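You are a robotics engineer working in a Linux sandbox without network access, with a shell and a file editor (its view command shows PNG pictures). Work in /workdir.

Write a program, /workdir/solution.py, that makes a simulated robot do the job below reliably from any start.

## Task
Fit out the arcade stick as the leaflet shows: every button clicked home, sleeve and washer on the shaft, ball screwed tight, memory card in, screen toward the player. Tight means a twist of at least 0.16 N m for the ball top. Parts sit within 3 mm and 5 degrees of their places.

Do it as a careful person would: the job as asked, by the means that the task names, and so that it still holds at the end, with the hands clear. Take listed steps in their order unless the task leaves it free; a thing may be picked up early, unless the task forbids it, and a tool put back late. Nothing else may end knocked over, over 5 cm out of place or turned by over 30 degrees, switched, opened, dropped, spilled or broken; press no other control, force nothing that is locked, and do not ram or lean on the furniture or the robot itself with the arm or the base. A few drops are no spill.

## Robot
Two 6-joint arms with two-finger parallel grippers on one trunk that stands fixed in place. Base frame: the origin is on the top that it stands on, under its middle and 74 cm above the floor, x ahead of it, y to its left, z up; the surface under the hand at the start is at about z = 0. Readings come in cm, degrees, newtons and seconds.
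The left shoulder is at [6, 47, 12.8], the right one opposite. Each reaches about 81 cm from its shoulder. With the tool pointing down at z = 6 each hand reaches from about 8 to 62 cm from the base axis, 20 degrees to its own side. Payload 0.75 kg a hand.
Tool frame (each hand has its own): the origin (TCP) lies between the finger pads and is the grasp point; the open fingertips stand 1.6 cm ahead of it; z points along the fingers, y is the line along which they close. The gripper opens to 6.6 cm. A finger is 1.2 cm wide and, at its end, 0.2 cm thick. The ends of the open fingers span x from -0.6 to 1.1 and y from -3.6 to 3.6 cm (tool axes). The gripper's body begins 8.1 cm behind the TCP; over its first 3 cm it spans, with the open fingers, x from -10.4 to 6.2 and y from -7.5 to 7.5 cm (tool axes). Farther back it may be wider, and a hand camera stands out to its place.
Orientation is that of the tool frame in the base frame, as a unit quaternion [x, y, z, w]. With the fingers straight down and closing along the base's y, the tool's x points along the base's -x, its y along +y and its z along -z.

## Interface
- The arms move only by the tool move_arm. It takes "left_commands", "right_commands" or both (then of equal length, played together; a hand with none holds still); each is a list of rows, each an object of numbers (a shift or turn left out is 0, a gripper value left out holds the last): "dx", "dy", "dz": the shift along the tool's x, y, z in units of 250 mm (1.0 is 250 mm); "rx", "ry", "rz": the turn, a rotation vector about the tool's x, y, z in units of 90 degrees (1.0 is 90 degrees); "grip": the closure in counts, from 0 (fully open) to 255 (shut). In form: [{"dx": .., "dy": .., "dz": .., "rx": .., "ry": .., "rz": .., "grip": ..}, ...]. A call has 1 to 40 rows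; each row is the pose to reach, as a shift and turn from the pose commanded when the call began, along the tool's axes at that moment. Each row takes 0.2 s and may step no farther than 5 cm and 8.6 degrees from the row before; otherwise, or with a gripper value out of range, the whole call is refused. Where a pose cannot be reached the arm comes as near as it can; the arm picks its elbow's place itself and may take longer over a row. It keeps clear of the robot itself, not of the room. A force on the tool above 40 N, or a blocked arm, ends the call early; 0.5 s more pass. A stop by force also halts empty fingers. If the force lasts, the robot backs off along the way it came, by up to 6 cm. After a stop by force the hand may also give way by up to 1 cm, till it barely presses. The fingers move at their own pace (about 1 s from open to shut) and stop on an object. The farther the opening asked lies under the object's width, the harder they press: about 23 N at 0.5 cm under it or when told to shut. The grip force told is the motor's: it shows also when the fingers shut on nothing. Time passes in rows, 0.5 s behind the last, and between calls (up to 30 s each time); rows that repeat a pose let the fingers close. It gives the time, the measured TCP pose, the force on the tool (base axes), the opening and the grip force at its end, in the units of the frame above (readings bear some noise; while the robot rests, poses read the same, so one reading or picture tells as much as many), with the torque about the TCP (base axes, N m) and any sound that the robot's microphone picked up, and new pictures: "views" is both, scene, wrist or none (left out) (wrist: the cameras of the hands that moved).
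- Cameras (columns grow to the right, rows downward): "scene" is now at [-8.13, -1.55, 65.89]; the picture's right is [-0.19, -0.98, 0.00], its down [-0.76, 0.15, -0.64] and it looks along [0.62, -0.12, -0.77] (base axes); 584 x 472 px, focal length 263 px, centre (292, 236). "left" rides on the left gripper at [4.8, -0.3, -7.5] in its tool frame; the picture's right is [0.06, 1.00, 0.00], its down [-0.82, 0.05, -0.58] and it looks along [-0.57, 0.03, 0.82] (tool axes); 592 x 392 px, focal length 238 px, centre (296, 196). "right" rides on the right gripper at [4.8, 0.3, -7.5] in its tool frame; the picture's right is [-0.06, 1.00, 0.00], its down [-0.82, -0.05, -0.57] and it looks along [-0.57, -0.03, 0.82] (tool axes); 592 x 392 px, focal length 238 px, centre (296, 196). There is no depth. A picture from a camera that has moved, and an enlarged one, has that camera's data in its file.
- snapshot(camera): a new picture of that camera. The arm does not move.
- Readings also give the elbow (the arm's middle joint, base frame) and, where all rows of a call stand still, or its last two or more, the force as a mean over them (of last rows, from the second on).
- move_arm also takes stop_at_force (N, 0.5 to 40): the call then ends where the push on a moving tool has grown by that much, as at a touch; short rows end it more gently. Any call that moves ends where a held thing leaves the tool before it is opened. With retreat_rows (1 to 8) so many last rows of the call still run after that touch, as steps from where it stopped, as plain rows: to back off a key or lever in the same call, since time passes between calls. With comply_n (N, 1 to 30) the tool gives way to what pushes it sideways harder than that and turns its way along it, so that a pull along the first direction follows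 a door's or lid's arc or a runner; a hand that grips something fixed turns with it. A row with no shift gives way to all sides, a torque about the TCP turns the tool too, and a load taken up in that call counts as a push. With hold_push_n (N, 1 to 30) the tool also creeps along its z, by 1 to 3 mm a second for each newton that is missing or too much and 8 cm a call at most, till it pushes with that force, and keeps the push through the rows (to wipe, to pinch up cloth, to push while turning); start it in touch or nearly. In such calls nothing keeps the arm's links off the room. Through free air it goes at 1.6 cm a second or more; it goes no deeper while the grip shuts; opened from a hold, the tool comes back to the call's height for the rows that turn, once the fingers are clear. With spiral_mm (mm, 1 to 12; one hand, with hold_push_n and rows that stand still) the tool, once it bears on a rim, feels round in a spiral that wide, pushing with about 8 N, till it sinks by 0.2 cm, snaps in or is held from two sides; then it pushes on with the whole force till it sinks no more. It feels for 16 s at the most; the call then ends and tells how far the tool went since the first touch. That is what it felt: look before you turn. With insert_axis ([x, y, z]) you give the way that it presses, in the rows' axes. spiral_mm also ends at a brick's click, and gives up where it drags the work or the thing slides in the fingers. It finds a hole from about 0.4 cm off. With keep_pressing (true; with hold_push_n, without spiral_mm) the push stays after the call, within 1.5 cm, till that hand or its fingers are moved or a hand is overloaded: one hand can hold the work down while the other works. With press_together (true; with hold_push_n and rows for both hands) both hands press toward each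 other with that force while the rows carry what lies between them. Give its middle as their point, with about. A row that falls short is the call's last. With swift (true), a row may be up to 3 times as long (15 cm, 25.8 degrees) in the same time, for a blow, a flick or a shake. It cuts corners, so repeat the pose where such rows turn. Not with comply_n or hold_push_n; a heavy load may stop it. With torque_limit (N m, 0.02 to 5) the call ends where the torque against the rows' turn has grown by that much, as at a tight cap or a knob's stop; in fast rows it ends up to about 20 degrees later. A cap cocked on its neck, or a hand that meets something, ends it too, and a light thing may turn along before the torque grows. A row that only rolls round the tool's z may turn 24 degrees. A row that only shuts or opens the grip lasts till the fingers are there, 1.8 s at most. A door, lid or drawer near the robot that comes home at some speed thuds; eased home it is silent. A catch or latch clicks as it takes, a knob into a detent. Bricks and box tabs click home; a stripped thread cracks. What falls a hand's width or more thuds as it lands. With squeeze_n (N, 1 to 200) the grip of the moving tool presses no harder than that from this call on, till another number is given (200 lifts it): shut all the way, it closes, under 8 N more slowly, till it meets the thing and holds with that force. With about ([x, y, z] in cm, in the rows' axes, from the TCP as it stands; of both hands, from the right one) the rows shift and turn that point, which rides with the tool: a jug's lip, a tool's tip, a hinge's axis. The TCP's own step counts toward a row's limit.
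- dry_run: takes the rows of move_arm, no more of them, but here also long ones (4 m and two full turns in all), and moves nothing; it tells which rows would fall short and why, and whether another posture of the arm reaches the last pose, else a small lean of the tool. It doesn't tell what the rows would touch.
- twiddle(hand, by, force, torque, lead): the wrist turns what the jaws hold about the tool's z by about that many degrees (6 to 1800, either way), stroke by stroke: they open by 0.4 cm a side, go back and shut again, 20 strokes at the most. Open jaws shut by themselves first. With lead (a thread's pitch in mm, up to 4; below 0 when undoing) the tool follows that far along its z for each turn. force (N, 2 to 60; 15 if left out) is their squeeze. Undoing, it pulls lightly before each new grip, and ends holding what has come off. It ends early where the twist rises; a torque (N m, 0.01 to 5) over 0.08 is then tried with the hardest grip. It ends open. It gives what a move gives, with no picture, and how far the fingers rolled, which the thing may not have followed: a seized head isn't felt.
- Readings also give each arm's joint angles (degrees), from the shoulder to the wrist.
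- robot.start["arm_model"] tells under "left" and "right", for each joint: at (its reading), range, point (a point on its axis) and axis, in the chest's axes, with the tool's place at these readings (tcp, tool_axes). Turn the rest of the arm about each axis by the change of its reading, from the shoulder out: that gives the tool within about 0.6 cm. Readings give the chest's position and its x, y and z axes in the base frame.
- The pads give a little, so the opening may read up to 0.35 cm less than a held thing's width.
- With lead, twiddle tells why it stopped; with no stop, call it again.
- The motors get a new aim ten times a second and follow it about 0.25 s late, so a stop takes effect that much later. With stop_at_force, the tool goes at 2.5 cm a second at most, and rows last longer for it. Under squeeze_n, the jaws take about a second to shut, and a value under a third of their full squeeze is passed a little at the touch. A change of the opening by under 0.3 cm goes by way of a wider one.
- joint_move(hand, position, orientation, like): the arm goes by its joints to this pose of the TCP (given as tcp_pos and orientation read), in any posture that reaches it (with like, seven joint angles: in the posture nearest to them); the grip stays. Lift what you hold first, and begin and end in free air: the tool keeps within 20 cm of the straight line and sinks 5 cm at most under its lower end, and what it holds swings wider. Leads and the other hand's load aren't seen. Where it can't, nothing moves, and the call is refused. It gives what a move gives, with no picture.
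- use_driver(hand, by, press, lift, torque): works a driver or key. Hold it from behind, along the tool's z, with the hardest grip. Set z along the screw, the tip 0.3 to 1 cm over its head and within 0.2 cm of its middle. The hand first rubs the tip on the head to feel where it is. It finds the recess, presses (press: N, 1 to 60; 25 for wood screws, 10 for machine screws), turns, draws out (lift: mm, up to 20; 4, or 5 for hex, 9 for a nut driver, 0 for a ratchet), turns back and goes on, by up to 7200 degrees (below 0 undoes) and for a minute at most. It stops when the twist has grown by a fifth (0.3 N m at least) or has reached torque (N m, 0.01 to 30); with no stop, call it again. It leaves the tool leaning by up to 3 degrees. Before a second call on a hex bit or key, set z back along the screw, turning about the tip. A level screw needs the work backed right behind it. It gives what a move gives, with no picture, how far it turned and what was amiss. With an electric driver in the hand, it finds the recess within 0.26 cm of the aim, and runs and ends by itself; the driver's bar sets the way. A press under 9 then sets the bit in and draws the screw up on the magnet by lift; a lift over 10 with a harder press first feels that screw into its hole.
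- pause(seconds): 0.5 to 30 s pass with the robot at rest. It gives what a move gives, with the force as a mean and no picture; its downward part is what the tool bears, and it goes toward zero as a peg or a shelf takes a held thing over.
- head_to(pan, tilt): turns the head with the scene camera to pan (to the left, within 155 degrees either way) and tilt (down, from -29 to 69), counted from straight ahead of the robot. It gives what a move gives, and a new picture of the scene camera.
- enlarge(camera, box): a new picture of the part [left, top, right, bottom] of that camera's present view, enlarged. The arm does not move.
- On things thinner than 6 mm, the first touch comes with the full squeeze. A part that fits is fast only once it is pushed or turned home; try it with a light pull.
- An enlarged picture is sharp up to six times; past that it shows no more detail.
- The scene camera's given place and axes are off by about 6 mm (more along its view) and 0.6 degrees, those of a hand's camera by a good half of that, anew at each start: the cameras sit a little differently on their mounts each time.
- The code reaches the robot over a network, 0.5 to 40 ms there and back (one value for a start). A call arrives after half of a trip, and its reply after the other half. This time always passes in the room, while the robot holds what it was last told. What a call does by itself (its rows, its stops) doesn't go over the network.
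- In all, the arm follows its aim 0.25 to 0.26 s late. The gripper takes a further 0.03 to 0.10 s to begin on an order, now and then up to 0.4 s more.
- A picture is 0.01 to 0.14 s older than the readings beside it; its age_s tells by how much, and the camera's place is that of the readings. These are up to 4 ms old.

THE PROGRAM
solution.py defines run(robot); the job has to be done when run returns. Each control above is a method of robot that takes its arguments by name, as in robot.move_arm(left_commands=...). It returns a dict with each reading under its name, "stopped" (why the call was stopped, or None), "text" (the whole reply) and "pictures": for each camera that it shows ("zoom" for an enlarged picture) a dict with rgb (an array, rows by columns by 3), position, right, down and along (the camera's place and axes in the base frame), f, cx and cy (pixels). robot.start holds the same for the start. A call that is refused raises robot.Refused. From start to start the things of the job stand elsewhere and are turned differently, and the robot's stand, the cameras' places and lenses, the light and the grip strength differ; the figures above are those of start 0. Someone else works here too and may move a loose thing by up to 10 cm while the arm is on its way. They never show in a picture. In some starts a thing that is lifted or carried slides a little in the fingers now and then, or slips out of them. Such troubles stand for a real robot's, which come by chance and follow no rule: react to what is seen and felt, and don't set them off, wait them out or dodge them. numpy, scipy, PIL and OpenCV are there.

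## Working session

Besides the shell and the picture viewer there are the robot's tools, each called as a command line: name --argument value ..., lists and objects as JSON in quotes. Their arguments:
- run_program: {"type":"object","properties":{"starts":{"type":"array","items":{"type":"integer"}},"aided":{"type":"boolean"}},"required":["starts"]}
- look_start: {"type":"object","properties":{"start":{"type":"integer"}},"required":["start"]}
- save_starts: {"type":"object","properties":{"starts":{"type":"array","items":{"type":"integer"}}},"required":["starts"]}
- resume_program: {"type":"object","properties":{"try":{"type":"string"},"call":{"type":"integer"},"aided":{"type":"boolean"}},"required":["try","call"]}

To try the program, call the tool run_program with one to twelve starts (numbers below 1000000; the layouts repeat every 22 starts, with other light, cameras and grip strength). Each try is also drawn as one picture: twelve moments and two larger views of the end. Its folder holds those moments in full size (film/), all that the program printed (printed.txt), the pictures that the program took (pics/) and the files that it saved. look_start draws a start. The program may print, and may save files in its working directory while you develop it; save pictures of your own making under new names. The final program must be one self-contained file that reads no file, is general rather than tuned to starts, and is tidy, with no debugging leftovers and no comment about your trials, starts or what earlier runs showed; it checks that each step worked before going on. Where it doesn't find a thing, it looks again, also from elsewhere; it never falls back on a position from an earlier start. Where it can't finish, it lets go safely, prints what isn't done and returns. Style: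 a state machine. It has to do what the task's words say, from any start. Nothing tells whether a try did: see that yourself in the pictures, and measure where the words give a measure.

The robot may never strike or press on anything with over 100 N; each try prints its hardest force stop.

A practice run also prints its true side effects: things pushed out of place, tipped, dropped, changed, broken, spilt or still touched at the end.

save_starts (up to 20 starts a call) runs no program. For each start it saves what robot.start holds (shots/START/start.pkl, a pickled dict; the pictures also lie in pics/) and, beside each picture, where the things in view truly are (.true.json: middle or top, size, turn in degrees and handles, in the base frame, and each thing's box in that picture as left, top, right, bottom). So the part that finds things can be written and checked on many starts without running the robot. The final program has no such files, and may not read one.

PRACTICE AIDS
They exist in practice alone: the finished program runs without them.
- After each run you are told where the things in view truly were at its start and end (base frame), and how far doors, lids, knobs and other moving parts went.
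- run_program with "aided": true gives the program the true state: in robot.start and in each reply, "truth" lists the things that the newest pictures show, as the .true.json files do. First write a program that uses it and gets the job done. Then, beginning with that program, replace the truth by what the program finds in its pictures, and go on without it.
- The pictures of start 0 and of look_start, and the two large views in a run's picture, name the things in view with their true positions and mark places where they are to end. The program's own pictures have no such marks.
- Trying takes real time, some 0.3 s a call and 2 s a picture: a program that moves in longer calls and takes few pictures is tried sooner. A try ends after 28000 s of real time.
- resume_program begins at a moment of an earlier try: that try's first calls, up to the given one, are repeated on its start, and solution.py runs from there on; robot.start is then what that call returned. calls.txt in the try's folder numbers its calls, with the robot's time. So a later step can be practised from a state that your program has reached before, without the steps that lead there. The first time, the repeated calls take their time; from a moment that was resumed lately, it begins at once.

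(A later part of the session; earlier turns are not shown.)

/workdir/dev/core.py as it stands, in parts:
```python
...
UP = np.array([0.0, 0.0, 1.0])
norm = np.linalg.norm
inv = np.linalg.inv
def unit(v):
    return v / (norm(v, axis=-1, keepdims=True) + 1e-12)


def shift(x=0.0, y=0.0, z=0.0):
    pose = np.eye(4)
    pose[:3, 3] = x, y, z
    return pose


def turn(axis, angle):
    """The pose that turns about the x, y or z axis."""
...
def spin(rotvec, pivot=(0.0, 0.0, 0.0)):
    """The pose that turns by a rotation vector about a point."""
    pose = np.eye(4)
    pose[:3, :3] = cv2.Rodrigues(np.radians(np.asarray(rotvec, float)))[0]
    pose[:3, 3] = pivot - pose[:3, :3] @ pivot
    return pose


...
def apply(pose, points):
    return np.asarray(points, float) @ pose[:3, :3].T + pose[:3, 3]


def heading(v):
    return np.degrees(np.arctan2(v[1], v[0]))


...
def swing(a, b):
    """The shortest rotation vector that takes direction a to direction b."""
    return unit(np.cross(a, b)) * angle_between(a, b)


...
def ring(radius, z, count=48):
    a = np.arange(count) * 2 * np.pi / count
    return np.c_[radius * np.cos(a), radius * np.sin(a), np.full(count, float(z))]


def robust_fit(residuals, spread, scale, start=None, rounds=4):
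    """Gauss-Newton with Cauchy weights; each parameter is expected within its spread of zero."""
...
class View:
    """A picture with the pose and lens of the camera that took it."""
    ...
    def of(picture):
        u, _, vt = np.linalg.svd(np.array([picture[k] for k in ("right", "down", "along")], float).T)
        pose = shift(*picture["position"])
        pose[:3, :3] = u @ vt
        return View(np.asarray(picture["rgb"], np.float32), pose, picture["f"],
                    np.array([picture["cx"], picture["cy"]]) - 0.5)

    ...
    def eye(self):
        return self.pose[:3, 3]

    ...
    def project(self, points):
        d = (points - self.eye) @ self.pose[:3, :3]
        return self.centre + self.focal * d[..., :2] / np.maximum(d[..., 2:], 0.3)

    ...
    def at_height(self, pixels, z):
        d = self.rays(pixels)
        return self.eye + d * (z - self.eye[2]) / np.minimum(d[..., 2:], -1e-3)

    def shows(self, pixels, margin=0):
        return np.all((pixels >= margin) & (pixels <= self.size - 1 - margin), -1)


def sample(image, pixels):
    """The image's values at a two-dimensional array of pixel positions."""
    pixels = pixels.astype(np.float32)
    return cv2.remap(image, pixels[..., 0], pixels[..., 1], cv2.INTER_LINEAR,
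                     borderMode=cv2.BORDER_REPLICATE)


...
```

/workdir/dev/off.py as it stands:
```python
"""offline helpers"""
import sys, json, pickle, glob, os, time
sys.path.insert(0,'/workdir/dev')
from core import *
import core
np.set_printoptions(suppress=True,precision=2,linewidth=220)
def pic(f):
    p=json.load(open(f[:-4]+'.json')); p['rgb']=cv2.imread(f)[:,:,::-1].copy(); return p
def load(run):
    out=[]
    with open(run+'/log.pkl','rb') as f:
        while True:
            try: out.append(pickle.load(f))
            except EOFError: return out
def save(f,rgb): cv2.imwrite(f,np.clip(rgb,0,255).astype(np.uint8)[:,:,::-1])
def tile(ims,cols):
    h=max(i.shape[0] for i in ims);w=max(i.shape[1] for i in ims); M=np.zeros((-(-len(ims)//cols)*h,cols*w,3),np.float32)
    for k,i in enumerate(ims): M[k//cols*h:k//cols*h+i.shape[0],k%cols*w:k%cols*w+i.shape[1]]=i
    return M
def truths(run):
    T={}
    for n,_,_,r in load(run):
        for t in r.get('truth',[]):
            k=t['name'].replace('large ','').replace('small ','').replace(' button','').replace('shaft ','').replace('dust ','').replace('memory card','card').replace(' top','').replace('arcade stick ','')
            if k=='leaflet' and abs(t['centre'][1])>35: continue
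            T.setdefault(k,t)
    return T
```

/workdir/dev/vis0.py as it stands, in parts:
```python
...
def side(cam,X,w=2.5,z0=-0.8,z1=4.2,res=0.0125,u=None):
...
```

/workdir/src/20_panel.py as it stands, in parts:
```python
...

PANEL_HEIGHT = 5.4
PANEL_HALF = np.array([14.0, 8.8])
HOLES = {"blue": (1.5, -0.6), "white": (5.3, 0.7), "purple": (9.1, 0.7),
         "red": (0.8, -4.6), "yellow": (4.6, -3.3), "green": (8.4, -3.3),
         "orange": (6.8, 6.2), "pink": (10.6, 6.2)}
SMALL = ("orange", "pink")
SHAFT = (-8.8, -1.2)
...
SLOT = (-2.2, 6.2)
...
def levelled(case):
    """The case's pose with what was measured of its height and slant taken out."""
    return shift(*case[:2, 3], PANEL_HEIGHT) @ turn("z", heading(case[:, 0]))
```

View /tmp/m1.png

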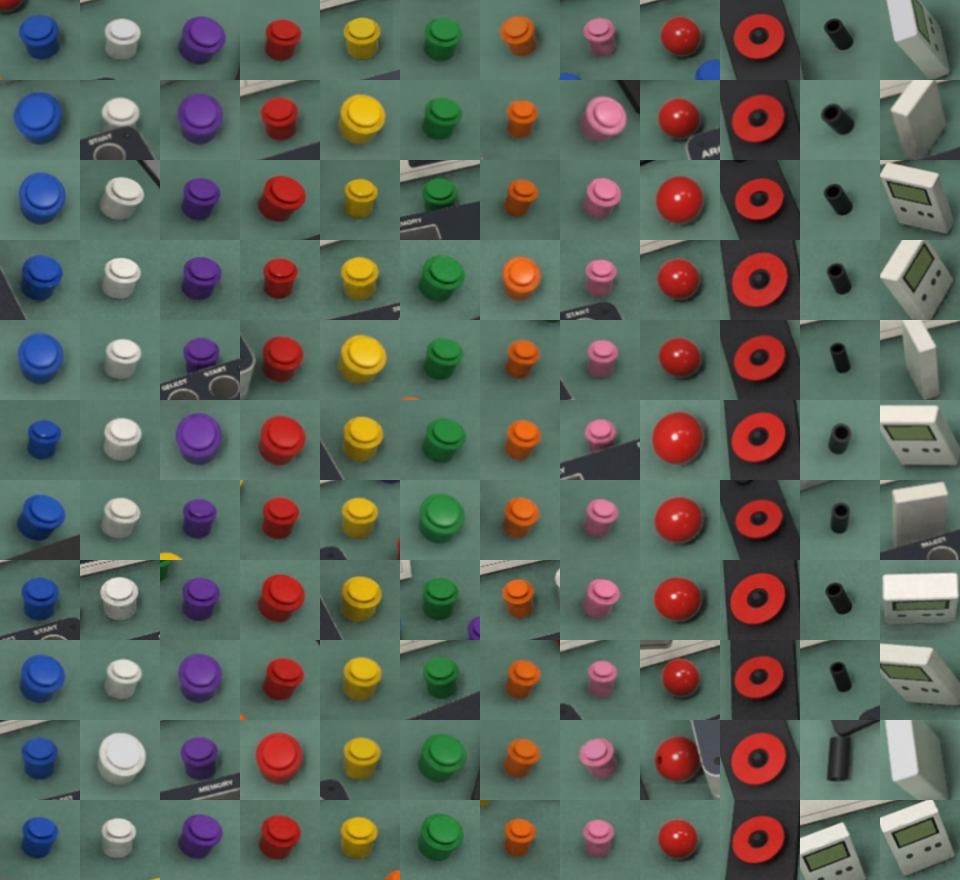

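```bash
cd /workdir; sed -i 's/^PANEL_HEIGHT = 5.4/PANEL_HEIGHT = 5.5/' src/20_panel.py
cat > src/30_parts.py <<'EOF'
# ---------------------------------------------------------------- the parts
# A part's frame lies in the middle of its foot, with z up when it is fitted.


def lathe(*profile):
    return np.vstack([ring(radius, z) for radius, z in profile])


def block(half_x, half_y, low, high):
    return np.array(list(itertools.product((-half_x, half_x), (-half_y, half_y), (low, high))), float)


@dataclass(frozen=True, eq=False)
class Part:
    name: str
    kind: str
    colour: str
    pieces: tuple  # corners of convex pieces
    rests: tuple  # the poses in which it can lie on a level surface, the upright one first
    seat: tuple  # where its foot belongs, in the case's frame

    @property
    def corners(self):
        return np.vstack(self.pieces)

    @property
    def height(self):
        return self.corners[:, 2].max()

    @property
    def radius(self):
        return self.corners[:, 0].max()

    def middle(self, pose):
        return apply(pose, [0, 0, BALL_MIDDLE if self.kind == "ball" else self.height / 2])


def make_part(name, kind, colour, pieces, rests, seat=()):
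    lying = [shift(z=-apply(rest, np.vstack(pieces))[:, 2].min()) @ rest for rest in rests]
    return Part(name, kind, colour, tuple(pieces), (np.eye(4), *lying), seat)


def make_button(colour):
    r = 1.35 if colour in SMALL else 1.65
    pieces = [lathe((r - 0.4, 0), (r - 0.18, 0.25), (r - 0.18, BUTTON_DEPTH)),
              lathe((r, BUTTON_DEPTH), (r, 2.5), (r - 0.1, 2.6)),
              lathe((r - 0.45, 2.6), (r - 0.45, 2.9), (r - 0.55, 3.0))]
    return make_part(f"{colour} button", "button", colour, pieces, [turn("y", 85), turn("y", 180)],
                     (*HOLES[colour], -BUTTON_DEPTH))


BUTTON_DEPTH = 2.3
BALL_RADIUS, BALL_MIDDLE = 1.75, 1.55
BUTTONS = [make_button(colour) for colour in ("purple", "white", "blue", "green", "yellow", "red", "pink", "orange")]
CARD = make_part("memory card", "card", "white", [block(2.35, 0.8, 0, 6.6)], [turn("x", 90), turn("y", 90)],
                 (*SLOT, -3.6))
SLEEVE = make_part("sleeve", "sleeve", "black", [lathe((0.7, 0), (0.7, 2.6))], [turn("y", 90)], (*SHAFT, 0))
WASHER = make_part("washer", "washer", "red", [lathe((1.9, 0), (1.9, 0.2))], [], (*SHAFT, 0))
BALL = make_part("ball top", "ball", "red",
                 [lathe(*[(BALL_RADIUS * np.sin(a), BALL_MIDDLE + BALL_RADIUS * np.cos(a))
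                          for a in np.linspace(0, np.arccos(-BALL_MIDDLE / BALL_RADIUS), 22)])], [], (*SHAFT, 2.7))
STEPS = [*BUTTONS, CARD, SLEEVE, WASHER, BALL]
HOLDER = make_part("peg holder", "holder", "dark", [block(2.6, 8.2, 0, 0.8)], [])
PEG_SHOULDER = 1.8
LEAFLET_CORNERS = np.array([[0, -21, 0], [0, 21, 0], [13.5, 21, 26.5], [13.5, -21, 26.5]])
CASE_CORNERS = block(*PANEL_HALF, -PANEL_HEIGHT, 0)

# ---------------------------------------------------------------- seeing the parts

MAT_COLOUR = np.array([95, 126, 112], np.float32)
HUES = {"red": (2, 10, 0.55), "orange": (23, 10, 0.55), "yellow": (48, 14, 0.5), "green": (130, 13, 0.42),
        "blue": (220, 20, 0.45), "purple": (270, 22, 0.33), "pink": (338, 14, 0.2),
        "mat": (155, 25, 0.15), "screen": (88, 20, 0.24)}


def mat_balance(rgb):
    """The colour gains that give the mat its usual colour."""
    r, g, b = rgb[::3, ::3].reshape(-1, 3).T
    mat = (g > 1.12 * r) & (g < 1.7 * r) & (g > 0.95 * b) & (b > 0.85 * r) & (g > 55)
    return MAT_COLOUR / np.percentile(np.c_[r, g, b][mat], 60, axis=0).astype(np.float32)


def coloured(view, colour):
    """Which pixels of a colour-balanced view have that colour."""
    hue, saturation, value = cv2.split(cv2.cvtColor(cv2.GaussianBlur(view.rgb, (0, 0), 0.9), cv2.COLOR_RGB2HSV))
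    if colour == "black":
        return value < 52
    if colour == "dark":
        return (value < 85) & (saturation < 0.16)
    if colour == "white":
        warm = (hue < 122) | (hue > 330)
        return (value > 60) & (saturation < np.where(warm, 0.2, np.where(value > 170, 0.1, 0.03)))
    middle, width, least = HUES[colour]
    return (np.abs((hue - middle + 180) % 360 - 180) < width) & (saturation > least) & (value > 30)


def silhouette(view, pieces, grow=0):
    """Which pixels these convex pieces cover."""
    mask = np.zeros(view.rgb.shape[:2], np.uint8)
    for piece in pieces:
        depth = view.depth(piece)
        front, back = piece[depth > 1], piece[depth <= 1]
        if len(front) and len(back):
            share = (depth[depth > 1, None] - 1) / (depth[depth > 1, None] - depth[depth <= 1])
            front = np.vstack([front, *(front[:, None] + share[..., None] * (back - front[:, None]))])
        if len(front):
            hull = cv2.convexHull(view.project(front).astype(np.float32))
            cv2.fillConvexPoly(mask, np.round(hull * 4).astype(np.int32), 1, shift=2)
    return cv2.dilate(mask, np.ones((2 * grow + 1,) * 2)) > 0


def pieces_at(part, pose):
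    return [apply(pose, piece) for piece in part.pieces]


def outline(view, part, pose):
    """Points on the part that lie on its outline in the picture, and the outward normals there."""
    pieces = pieces_at(part, pose)
    hulls = [piece[cv2.convexHull(view.project(piece).astype(np.float32), returnPoints=False)[:, 0]] for piece in pieces]
    flats = [view.project(hull) for hull in hulls]
    sides = [np.roll(flat, -1, 0) - flat for flat in flats]
    outward = [unit(side[:, ::-1] * [1, -1]) for side in sides]
    points, normals = [], []
    for k, hull in enumerate(hulls):
        way = np.r_[0, np.cumsum(norm(sides[k], axis=1))]
        at = np.interp((np.arange(64) + 0.5) * way[-1] / 64, way, np.arange(len(way)))
        i = np.minimum(at.astype(int), len(hull) - 1)
        on = hull[i] + (at - i)[:, None] * (np.roll(hull, -1, 0) - hull)[i]
        free = np.ones(len(on), bool)
        for other in set(range(len(hulls))) - {k}:
            free &= ((view.project(on)[:, None] - flats[other]) * outward[other]).sum(2).max(1) > 0
        points.append(on[free])
        normals.append(outward[k][i][free])
    return np.vstack(points), np.vstack(normals)


def match_outline(view, belief, pixels, normals, reach):
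    """Looks across an outline for where the part's colour ends: where that was found, and the places."""
    ticks = np.arange(-reach - 3, reach + 3.1, 0.5)
    profile = sample(belief, pixels[:, None] + normals[:, None] * ticks[:, None])
    mean = cv2.blur(profile, (5, 1))
    drop = mean[:, 2:-10] - mean[:, 10:-2]
    best = (drop + 0.1 * (profile[:, 5:-7] - profile[:, 7:-5]) - 0.2 * np.abs(ticks[6:-6]) / reach).argmax(1)
    found = (drop[np.arange(len(best)), best] > 0.7) & view.shows(pixels, 3)
    edge = pixels + normals * ticks[best + 6, None]
    colours = sample(view.rgb, edge[:, None] + normals[:, None] * np.linspace(-2.5, 2.5, 11)[:, None])
    change = colours[:, 0] - colours[:, -1]
    share = ((colours - colours[:, -1:]) * change[:, None]).sum(2) / ((change ** 2).sum(1)[:, None] + 1)
    edge += normals * np.clip(5.5 * (share.clip(0, 1).mean(1) - 0.5), -1.5, 1.5)[:, None]
    return found, edge


def fit_outline(view, belief, part, pose, spread, reaches):
    """Moves a pose, within a spread of shifts and turns, onto the outline; also gives the share that fits."""
    start, pivot, x = pose, part.middle(pose), np.zeros(6)

    def motion(y):
        return shift(*y[:3]) @ spin(y[3:], pivot)

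    for reach in reaches:
        points, normals = outline(view, part, pose)
        found, targets = match_outline(view, belief, view.project(points), normals, reach)
        if found.sum() < 8:
            return pose, 0.0
        points = apply(inv(motion(x)), points[found])

        def residuals(y):
            return ((view.project(apply(motion(y), points)) - targets[found]) * normals[found]).sum(1)

        x = robust_fit(residuals, spread, reach / 3, x, 2)
        pose = motion(x) @ start
    return pose, float((1 / (1 + (residuals(x) / 0.7) ** 2)).sum() / len(found))


def overlap(view, belief, part, pose):
    """How well the part's silhouette covers the pixels of its colour and no others (0 to 1)."""
    cover = silhouette(view, pieces_at(part, pose))
    if part is WASHER:
        cover &= ~silhouette(view, [apply(pose, ring(0.75, 0.2))])
    hit, hidden = (cover & (belief == 1)).sum(), (cover & (belief == 0.5)).sum()
    return hit / ((belief == 1).sum() + (cover & (belief == 0)).sum() + 0.15 * hidden + 1)


def cropped(view, low, high):
    """A part of a view, and the slices that cut it out."""
    low, high = np.maximum(low, 0).astype(int), np.minimum(high, view.size).astype(int)
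    window = np.s_[low[1]:high[1], low[0]:high[0]]
    return View(view.rgb[window], view.pose, view.focal, view.centre - low), window


def blobs(view, mask, hidden):
    """Each patch of a mask as a small view with its belief: 1 in it, 0 outside, a half where hidden."""
    _, labels, stats, _ = cv2.connectedComponentsWithStats(mask.astype(np.uint8))
    for label, (x, y, width, height, area) in enumerate(stats):
        if label and area > 40:
            pad = 12 + max(width, height) // 2
            small, window = cropped(view, [x - pad, y - pad], [x + width + pad, y + height + pad])
            yield small, np.where(labels[window] == label, 1, 0.5 * hidden[window]).astype(np.float32)


@dataclass
class Sighting:
    score: float
    part: Part
    pose: np.ndarray


def explain(view, belief, part, floor, leeway):
    """The pose, lying on a level at that height, in which the part best explains a patch."""
    centroid = np.argwhere(belief == 1).mean(0)[::-1]
    area, guesses = (belief == 1).sum(), []
    for rest in part.rests:
        middle = part.middle(rest)
        spot = view.at_height(centroid, floor + middle[2])
        span = 180 if part.kind in ("card", "holder") else 1 if abs(rest[2, 2]) > 0.9 else 360
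        poses = [shift(*spot) @ turn("z", yaw) @ shift(*-middle) @ rest for yaw in range(0, span, 15)]
        if not 0.15 < area / (silhouette(view, pieces_at(part, poses[0])).sum() + 1) < 3:
            continue
        poses.sort(key=lambda pose: -overlap(view, belief, part, pose))
        guesses += [(pose, 0.0 if rest is part.rests[0] else 0.04) for pose in poses[:5 if part is CARD else 3]]
    best, wide = Sighting(0.0, part, None), max(4, 0.25 * area ** 0.5)
    for guess, doubt in guesses:
        pose, share = fit_outline(view, belief, part, guess, [2, 2, leeway, 0.1, 0.1, 30], (wide, wide / 2, 3, 2))
        score = overlap(view, belief, part, pose) + 0.5 * share - doubt - 0.01 * ((pose[2, 3] - guess[2, 3]) / leeway) ** 2
        if score > best.score:
            best = Sighting(score, part, pose)
    return best


def find_leaflet(view):
    """The pose of the leaflet's lower edge, from where white paper borders on the mat."""
    paper = cv2.GaussianBlur(coloured(view, "white").astype(np.float32) - coloured(view, "mat"), (0, 0), 1.2)
    a, b, c, d = LEAFLET_CORNERS
    edge = np.vstack([np.linspace(a, b, 30), np.linspace(a, d, 40)[1:10], np.linspace(b, c, 40)[1:10]])
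    inward = 0.5 * np.repeat([unit(d - a), [0, 1, 0], [0, -1, 0]], [30, 9, 9], 0)
    spots = np.array(list(itertools.product(np.arange(38, 66, 0.4), np.arange(-34, 12, 0.8), [0])))
    guesses = []
    for yaw in range(-20, 21, 2):
        inner, outer = (spots[:, None] + apply(turn("z", yaw), edge + s * inward) for s in (1, -1))
        score = (sample(paper, view.project(inner)) - sample(paper, view.project(outer))).mean(1)
        guesses.append((score.max(), shift(*spots[score.argmax()]) @ turn("z", yaw)))
    return max(guesses, key=lambda guess: guess[0])[1]


def inside(pose, half, point):
    return bool(np.all(np.abs(apply(inv(pose), point)[:2]) < half))


class Bench:
    """What is known of where things are."""

    def __init__(self):
        self.case = self.leaflet = self.holder = None
        self.loose = {}
        self.fitted = []

    def seat(self, part):
        return self.case @ shift(*part.seat)

    def floors(self, part, point):
        """The heights of what a part may lie on at that point."""
        if inside(self.case, PANEL_HALF, point):
            return [PANEL_HEIGHT]
        if part is not HOLDER and self.holder is not None and inside(self.holder, HOLDER.corners.max(0)[:2], point):
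            return [HOLDER.height] + [PEG_SHOULDER] * (part is WASHER)
        behind = apply(inv(self.leaflet), point)
        on_bench = -12 < point[0] < 70 and -59 < point[1] < (24.5 if point[0] > 18 else 36)
        return [0.0] if on_bench and (behind[0] < 0 or abs(behind[1]) > 21) else []

    def masks(self, view, colour, screened):
        """Which pixels may belong to a loose part of that colour, and of which it cannot be told."""
        grow = int(0.25 * view.focal / norm(view.eye - self.case[:3, 3])) + 1
        case = silhouette(view, [apply(self.case, CASE_CORNERS)], grow)
        others = np.any([coloured(view, hue) for hue in HOLES if hue != colour], 0)
        mask = coloured(view, colour)
        alike = silhouette(view, [piece for part in self.fitted if part.colour == colour
                                  for piece in pieces_at(part, self.seat(part))[part.kind == "button":]], grow) | screened
        if colour in ("white", "black", "dark"):
            alike |= silhouette(view, [apply(self.leaflet, LEAFLET_CORNERS)], 2 * grow)
            panel = silhouette(view, [apply(self.case, block(*PANEL_HALF - 0.4, 0, 0))])
            holes = [ring(1.6, 0) + [*centre, 0] for centre in HOLES.values()] + [block(2.5, 0.9, 0, 0) + [*SLOT, 0]]
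            alike |= case & ~panel | silhouette(view, [apply(self.case, hole) for hole in holes], grow)
        if colour == "white":
            screens = cv2.morphologyEx(coloured(view, "screen").astype(np.uint8), cv2.MORPH_OPEN, np.ones((3, 3)))
            mask |= (cv2.dilate(screens, np.ones((4 * grow + 1,) * 2)) > 0) & ~coloured(view, "mat") & ~others
        if colour == "black" and self.holder is not None:
            alike |= silhouette(view, [apply(self.holder, HOLDER.corners)], grow)
        mask = cv2.morphologyEx((mask & ~alike).astype(np.uint8), cv2.MORPH_OPEN, np.ones((grow | 1,) * 2)) > 0
        return mask, alike | case | (cv2.dilate(others.astype(np.uint8), np.ones((5, 5))) > 0)

    def recognise(self, view, parts, leeway, screened=False, near=None):
        """The poses of those of these parts that a colour-balanced view shows (within 12 cm of a point)."""
        sightings = []
        for colour in {part.colour for part in parts}:
            for number, (small, belief) in enumerate(blobs(view, *self.masks(view, colour, screened))):
                centroid = np.argwhere(belief == 1).mean(0)[::-1]
                for part, floor in itertools.product(parts, (0.0, HOLDER.height, PEG_SHOULDER, PANEL_HEIGHT)):
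                    spot = small.at_height(centroid, floor + part.height / 2)
                    if part.colour == colour and floor in self.floors(part, spot) and (near is None or norm(spot - near) < 12):
                        sightings.append((explain(small, belief, part, floor, leeway), (colour, number)))
        found, taken = {}, set()
        for sighting, patch in sorted(sightings, key=lambda entry: -entry[0].score):
            if sighting.score > 0.8 and sighting.part not in found and patch not in taken:
                found[sighting.part] = sighting
                taken.add(patch)
        self.sightings = sightings
        return found


EOF
cat > /tmp/a.py <<'EOF'
from off import *
S=pickle.load(open('dev/surveys.pkl','rb')); ims=[]
key=lambda p:p.name.replace(' button','').replace('memory ','').replace(' top','')
for s,(v,c,T) in S.items():
    t0=time.time(); w=View.of(pic(f'runs/007_start{s}/my/0003_scene.png')); g=mat_balance(v.rgb); v.rgb=v.rgb*g; w.rgb=w.rgb*g
    fix=spin(0.6*swing(c[:3,2],UP),v.eye); c=fix@c; d=unit(c[:3,3]-v.eye); fix2=shift(*(d*(PANEL_HEIGHT-c[2,3])/d[2])); c=fix2@c; v.pose=w.pose=fix2@fix@v.pose
    b=Bench(); b.case=levelled(c); b.leaflet=find_leaflet(w)
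    h=b.recognise(v,[HOLDER],0.1); b.holder=h[HOLDER].pose if h else None
    F=b.recognise(v,STEPS,0.1); e0=c[:2,3]-T['case']['centre'][:2]
    print(s,f'{time.time()-t0:.1f}s case',e0,'leaf',b.leaflet[:2,3]-T['leaflet']['centre'][:2],round(heading(b.leaflet[:,0])-90-T['leaflet']['yaw']),'holder',h and (round(h[HOLDER].score,2),b.holder[:2,3]-T['washer']['centre'][:2]-e0))
    o=''
    for p in STEPS:
        if p not in F: o+=f' {key(p)}:MISSING'; continue
        f=F[p]; e=norm(p.middle(f.pose)[:2]-T[key(p)]['centre'][:2]-e0); patch=[k for x,k in b.sightings if x is f][0]
        riv=max([x.score for x,k in b.sightings if x is not f and (k==patch or x.part is p)]+[0])
        o+=f' {key(p)}:{f.score:.2f}'+(f'/{riv:.2f}' if riv>0.5 else '')+(f' ERR{e:.1f}' if e>0.35 else '')+(' TILT' if f.pose[2,2]<0.9 else '')+(f' yaw{(heading(f.pose[:,0])-T["card"]["yaw"]+90)%180-90:.0f}' if p is CARD else '')
    print('  ',o)
    if s<2:
        im=w.rgb.copy(); cv2.polylines(im,[w.project(apply(b.leaflet,LEAFLET_CORNERS)).round().astype(np.int32)],True,(255,0,0)); ims.append(im[:260])
save('/tmp/m1.png',tile(ims,2))
EOF
cp /tmp/a.py dev/chk_survey.py; ./py /tmp/a.py
```

```text
Traceback (most recent call last):
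  File "/tmp/a.py", line 10, in <module>
    print(s,f'{time.time()-t0:.1f}s case',e0,'leaf',b.leaflet[:2,3]-T['leaflet']['centre'][:2],round(heading(b.leaflet[:,0])-90-T['leaflet']['yaw']),'holder',h and (round(h[HOLDER].score,2),b.holder[:2,3]-T['washer']['centre'][:2]-e0))
                                                                    ~^^^^^^^^^^^
KeyError: 'leaflet'
```

View /tmp/m1.png

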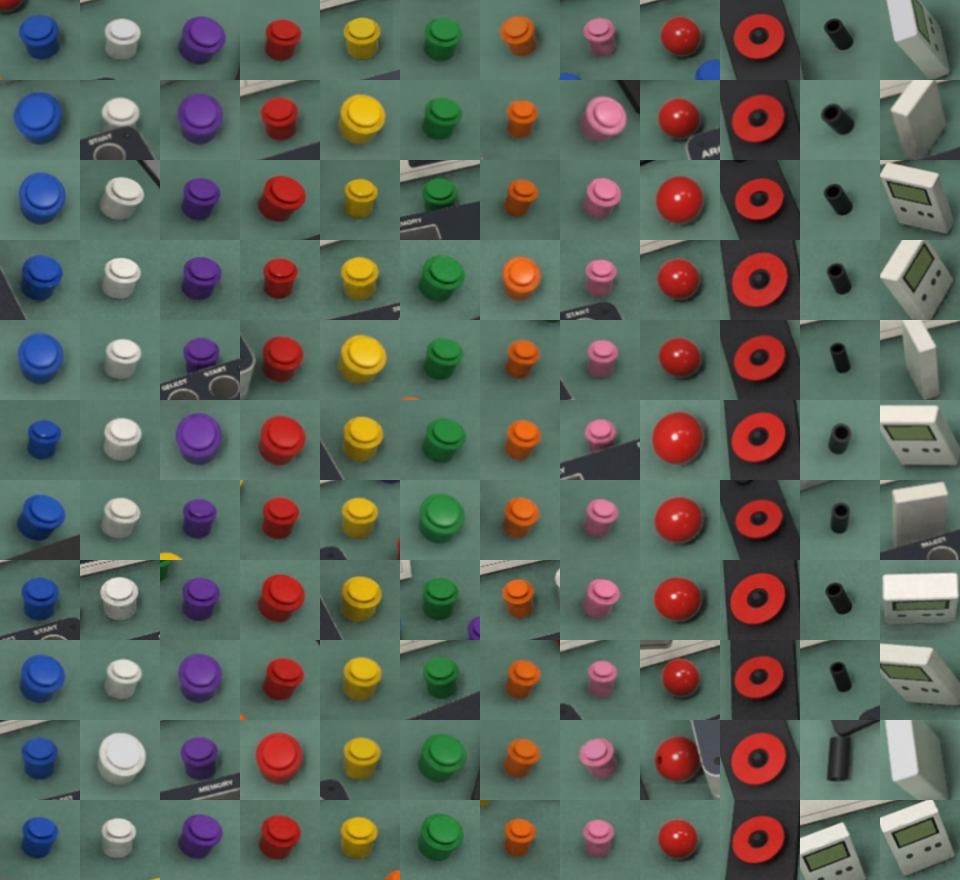

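```bash
cd /workdir && ls && ls dev src runs && cat build.sh py && cat src/10_geom.py src/20_panel.py
```

```text
__pycache__
build.sh
dev
mont.py
pics
py
runs
shots
solution.py
src
start0
dev:
__pycache__
chk_survey.py
core.py
fingerfit.py
head.py
lib0.py
off.py
surveys.pkl
t1.py
vis0.py

runs:
002_start0
003_start22
003_start3
003_start31
003_start9
004_start1
005_start10
005_start2
006_start10
007_start0
007_start1
007_start10
007_start2
007_start3
007_start4
007_start5
007_start6
007_start7
007_start8
007_start9

src:
10_geom.py
20_panel.py
30_parts.py
40_arm.py
#!/bin/bash
# build.sh [test.py] : solution.py = src/*.py (+ a development tail)
cd /workdir; cat src/*.py > dev/core.py; cp dev/core.py solution.py
if [ -n "$1" ]; then printf '\n\n' >> solution.py; cat dev/head.py "$@" >> solution.py; fi
python3 -m py_compile solution.py
#!/bin/bash
cd /workdir; cat src/*.py > dev/core.py; PYTHONPATH=/workdir/dev:$PYTHONPATH exec python3 "$@"
"""Fits out the arcade stick in the leaflet's order: buttons, card, sleeve, washer, ball.

Lengths are in cm and angles in degrees; a pose is a 4 x 4 matrix. The scene camera finds the
things, the hand cameras guide each grasp and each insertion, and a state machine (Job) checks
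every step before it goes on.
"""
import itertools
from dataclasses import dataclass
from enum import Enum, auto

import cv2
import numpy as np
from scipy.spatial.transform import Rotation

# ---------------------------------------------------------------- geometry

UP = np.array([0.0, 0.0, 1.0])
norm = np.linalg.norm
inv = np.linalg.inv


def unit(v):
    return v / (norm(v, axis=-1, keepdims=True) + 1e-12)


def shift(x=0.0, y=0.0, z=0.0):
    pose = np.eye(4)
    pose[:3, 3] = x, y, z
    return pose


def turn(axis, angle):
    """The pose that turns about the x, y or z axis."""
    i, j = {"x": (1, 2), "y": (2, 0), "z": (0, 1)}[axis]
    c, s = np.cos(np.radians(angle)), np.sin(np.radians(angle))
    pose = np.eye(4)
    pose[i, i], pose[i, j], pose[j, i], pose[j, j] = c, -s, s, c
    return pose


def spin(rotvec, pivot=(0.0, 0.0, 0.0)):
    """The pose that turns by a rotation vector about a point."""
    pose = np.eye(4)
    pose[:3, :3] = cv2.Rodrigues(np.radians(np.asarray(rotvec, float)))[0]
    pose[:3, 3] = pivot - pose[:3, :3] @ pivot
    return pose


def rotvec_of(pose):
    return Rotation.from_matrix(pose[:3, :3]).as_rotvec(degrees=True)


def apply(pose, points):
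    return np.asarray(points, float) @ pose[:3, :3].T + pose[:3, 3]


def heading(v):
    return np.degrees(np.arctan2(v[1], v[0]))


def angle_between(a, b):
    return np.degrees(np.arctan2(norm(np.cross(a, b)), np.dot(a, b)))


def swing(a, b):
    """The shortest rotation vector that takes direction a to direction b."""
    return unit(np.cross(a, b)) * angle_between(a, b)


def pointing_down(point, yaw, lean=0.0):
    """A tool pose whose camera looks toward yaw and whose fingers lean that way."""
    return shift(*point) @ turn("z", yaw) @ turn("y", 180 - lean)


def ring(radius, z, count=48):
    a = np.arange(count) * 2 * np.pi / count
    return np.c_[radius * np.cos(a), radius * np.sin(a), np.full(count, float(z))]


def robust_fit(residuals, spread, scale, start=None, rounds=4):
    """Gauss-Newton with Cauchy weights; each parameter is expected within its spread of zero."""
    spread = np.asarray(spread, float)
    x = np.zeros(len(spread)) if start is None else start
    for _ in range(rounds):
        r = residuals(x)
        slope = np.array([(residuals(x + d) - r) / 1e-3 for d in np.eye(len(x)) * 1e-3])
        weighted = slope / (scale ** 2 + r ** 2)
        x = x - np.linalg.solve(weighted @ slope.T + np.diag(spread ** -2.0),
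                                weighted @ r + x / spread ** 2)
    return x


@dataclass
class View:
    """A picture with the pose and lens of the camera that took it."""
    rgb: np.ndarray
    pose: np.ndarray
    focal: float
    centre: np.ndarray

    @staticmethod
    def of(picture):
        u, _, vt = np.linalg.svd(np.array([picture[k] for k in ("right", "down", "along")], float).T)
        pose = shift(*picture["position"])
        pose[:3, :3] = u @ vt
        return View(np.asarray(picture["rgb"], np.float32), pose, picture["f"],
                    np.array([picture["cx"], picture["cy"]]) - 0.5)

    @property
    def eye(self):
        return self.pose[:3, 3]

    @property
    def size(self):
        return np.array(self.rgb.shape[1::-1])

    def depth(self, points):
        return (points - self.eye) @ self.pose[:3, 2]

    def project(self, points):
        d = (points - self.eye) @ self.pose[:3, :3]
        return self.centre + self.focal * d[..., :2] / np.maximum(d[..., 2:], 0.3)

    def rays(self, pixels):
        d = (np.asarray(pixels, float) - self.centre) / self.focal
        return unit(np.concatenate([d, np.ones_like(d[..., :1])], -1) @ self.pose[:3, :3].T)

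    def at_height(self, pixels, z):
        d = self.rays(pixels)
        return self.eye + d * (z - self.eye[2]) / np.minimum(d[..., 2:], -1e-3)

    def shows(self, pixels, margin=0):
        return np.all((pixels >= margin) & (pixels <= self.size - 1 - margin), -1)


def sample(image, pixels):
    """The image's values at a two-dimensional array of pixel positions."""
    pixels = pixels.astype(np.float32)
    return cv2.remap(image, pixels[..., 0], pixels[..., 1], cv2.INTER_LINEAR,
                     borderMode=cv2.BORDER_REPLICATE)


def across(view, points, tangents):
    """Where points on curves appear, and the curves' unit normals in the picture."""
    pixels = view.project(points)
    t = unit(view.project(points + 0.01 * tangents) - pixels)
    return pixels, np.c_[-t[:, 1], t[:, 0]]


def stitched(whole, tiles):
    """One large view, made of a picture and enlarged parts of it."""
    zoom = tiles[0].focal / whole.focal
    low = np.min([-tile.centre * tiles[0].focal / tile.focal for tile in tiles], 0)
    high = np.max([(tile.size - tile.centre) * tiles[0].focal / tile.focal for tile in tiles], 0)
    grid = np.stack(np.meshgrid(*map(np.arange, low, high - 1)), -1) / (zoom * whole.focal)
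    rgb = sample(whole.rgb, whole.centre + grid * whole.focal)
    for tile in tiles:
        pixels = tile.centre + grid * tile.focal
        inside = tile.shows(pixels)
        sharp = sample(tile.rgb, pixels)[inside]
        rgb[inside] = sharp * np.median((rgb[inside][::7] + 1) / (sharp[::7] + 1), 0)
    return View(rgb, whole.pose, zoom * whole.focal, -low)


# ---------------------------------------------------------------- the case
# Its frame lies in the middle of the panel: x to the player's right, y away from the player.

PANEL_HEIGHT = 5.5
PANEL_HALF = np.array([14.0, 8.8])
HOLES = {"blue": (1.5, -0.6), "white": (5.3, 0.7), "purple": (9.1, 0.7),
         "red": (0.8, -4.6), "yellow": (4.6, -3.3), "green": (8.4, -3.3),
         "orange": (6.8, 6.2), "pink": (10.6, 6.2)}
SMALL = ("orange", "pink")
SHAFT = (-8.8, -1.2)
SHAFT_TOP = 3.5
SLOT = (-2.2, 6.2)


def panel_lines():
    """Points on the panel's white lines, with the lines' directions."""
    points, tangents = [], []

    def circle(centre, radius, count):
        points.append(ring(radius, 0, count) + [*centre, 0])
        tangents.append(np.cross(UP, ring(1, 0, count)))

    def line(a, b, count):
        points.append(np.linspace([*a, 0], [*b, 0], count))
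        tangents.append(np.tile(unit(points[-1][1] - points[-1][0]), (count, 1)))

    for name, centre in HOLES.items():
        circle(centre, 1.257 if name in SMALL else 1.562, 24)
    circle(SHAFT, 3.078, 72)
    line((-13.5, 4.21), (13.5, 4.21), 80)
    for s in (-1, 1):
        line((SLOT[0] - 2.15, SLOT[1] + s * 0.894), (SLOT[0] + 2.15, SLOT[1] + s * 0.894), 14)
        line((SLOT[0] + s * 2.44, SLOT[1] - 0.6), (SLOT[0] + s * 2.44, SLOT[1] + 0.6), 6)
        line((-12.5, s * 8.777), (12.5, s * 8.777), 60)
        line((s * 13.977, -7.3), (s * 13.977, 7.3), 36)
    return np.vstack(points), np.vstack(tangents)


LINE_POINTS, LINE_TANGENTS = panel_lines()


def paleness(view):
    return cv2.GaussianBlur(view.rgb.min(2), (0, 0), 0.6)


def match_lines(view, pale, case, reach):
    """Looks across each panel line for a thin bright ridge: which were found, where, and the normals."""
    points, tangents = apply(case, LINE_POINTS), LINE_TANGENTS @ case[:3, :3].T
    pixels, normals = across(view, points, tangents)
    beside = view.project(points + 0.12 * np.cross(case[:3, 2], tangents))
    step = np.clip(np.abs(((beside - pixels) * normals).sum(1)) / 3.5, 0.5, 8)
    ticks = np.arange(-2 * reach - 4, 2 * reach + 5)
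    profile = sample(pale, pixels[:, None] + normals[:, None] * (step[:, None] * ticks)[..., None])
    middle, flank = profile[:, 4:-4], np.maximum(profile[:, :-8], profile[:, 8:])
    contrast = (middle - flank) / (flank + 25)
    ridge = (middle >= profile[:, 3:-5]) & (middle >= profile[:, 5:-3]) & (contrast > 0.12)
    score = ridge * np.minimum(contrast, 0.3) * (1 - 0.3 * np.abs(ticks[4:-4]) / reach)
    rows, best = np.arange(len(points)), score.argmax(1)
    window = profile[rows[:, None], best[:, None] + np.arange(9)]
    weight = np.maximum(window - (0.7 * flank + 0.3 * middle)[rows, best, None], 1e-6)
    offset = (best - 2 * reach + weight @ np.arange(-4, 5) / weight.sum(1)) * step
    found = (score[rows, best] > 0) & view.shows(pixels, 3) & (view.depth(points) > 2)
    return found, (pixels + normals * offset[:, None])[found], normals[found]


def track_case(view, case, reaches=(7, 4, 2, 2)):
    """Refines the case's pose; also gives how many line points then match."""
    pale, misfit = paleness(view), np.zeros(0)
    for reach in reaches:
        found, targets, normals = match_lines(view, pale, case, reach)
        if found.sum() < 30:
            return case, 0
        points = apply(case, LINE_POINTS[found])

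        def motion(x):
            return shift(*x[:3]) @ spin(x[3:], points.mean(0))

        def residuals(x):
            return ((view.project(apply(motion(x), points)) - targets) * normals).sum(1)

        x = robust_fit(residuals, [0.5] * 3 + [1.5] * 3, reach / 6)
        case, misfit = motion(x) @ case, np.abs(residuals(x))
    return case, int((misfit < 0.6).sum())


def search_case(view, near, span, turns):
    """The likeliest poses of the case within a span of a pose and in its plane, best first."""
    cell = 0.2
    pale = paleness(view)
    width = max(5, int(0.45 * view.focal / norm(view.eye - near[:3, 3])) | 1)
    ground = cv2.morphologyEx(pale, cv2.MORPH_OPEN, np.ones((width, width)))
    ridges = np.clip((pale - ground) / (ground + 25) - 0.2, 0, 0.25)
    ticks = np.arange(-17 - span, 17 + span, cell / 3)
    pixels = view.project(apply(near, np.stack(np.meshgrid(ticks, ticks, [0.0]), -1)[:, :, 0]))
    plan = cv2.resize(sample(ridges, pixels) * view.shows(pixels), None, fx=1 / 3, fy=1 / 3,
                      interpolation=cv2.INTER_AREA)
    guesses = []
    for yaw in turns:
        cells = ((apply(turn("z", yaw), LINE_POINTS) + 17) / cell).astype(int)
        pattern = np.zeros((round(34 / cell),) * 2, np.float32)
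        pattern[cells[:, 1], cells[:, 0]] = 1
        pattern = cv2.GaussianBlur(pattern, (0, 0), 1.2) - cv2.GaussianBlur(pattern, (0, 0), 4)
        _, score, _, corner = cv2.minMaxLoc(cv2.matchTemplate(plan, pattern, cv2.TM_CCORR))
        guesses.append((score, near @ shift(*(np.array(corner) * cell - span)) @ turn("z", yaw)))
    return [pose for _, pose in sorted(guesses, key=lambda guess: -guess[0])]


def find_case(view, near, span, turns, slant):
    """The case's pose, slanted by no more than that from the given one, or None."""
    fits = [track_case(view, guess, (12, 8, 5, 3, 2, 2)) for guess in search_case(view, near, span, turns)[:3]]
    fits.append(track_case(view, near))
    fits = [(count, case) for case, count in fits
            if count >= 60 and angle_between(case[:3, 2], near[:3, 2]) < slant
            and abs(case[2, 3] - near[2, 3]) < 0.4 * slant]
    return max(fits, key=lambda fit: fit[0])[1] if fits else None


def levelled(case):
    """The case's pose with what was measured of its height and slant taken out."""
    return shift(*case[:2, 3], PANEL_HEIGHT) @ turn("z", heading(case[:, 0]))
```

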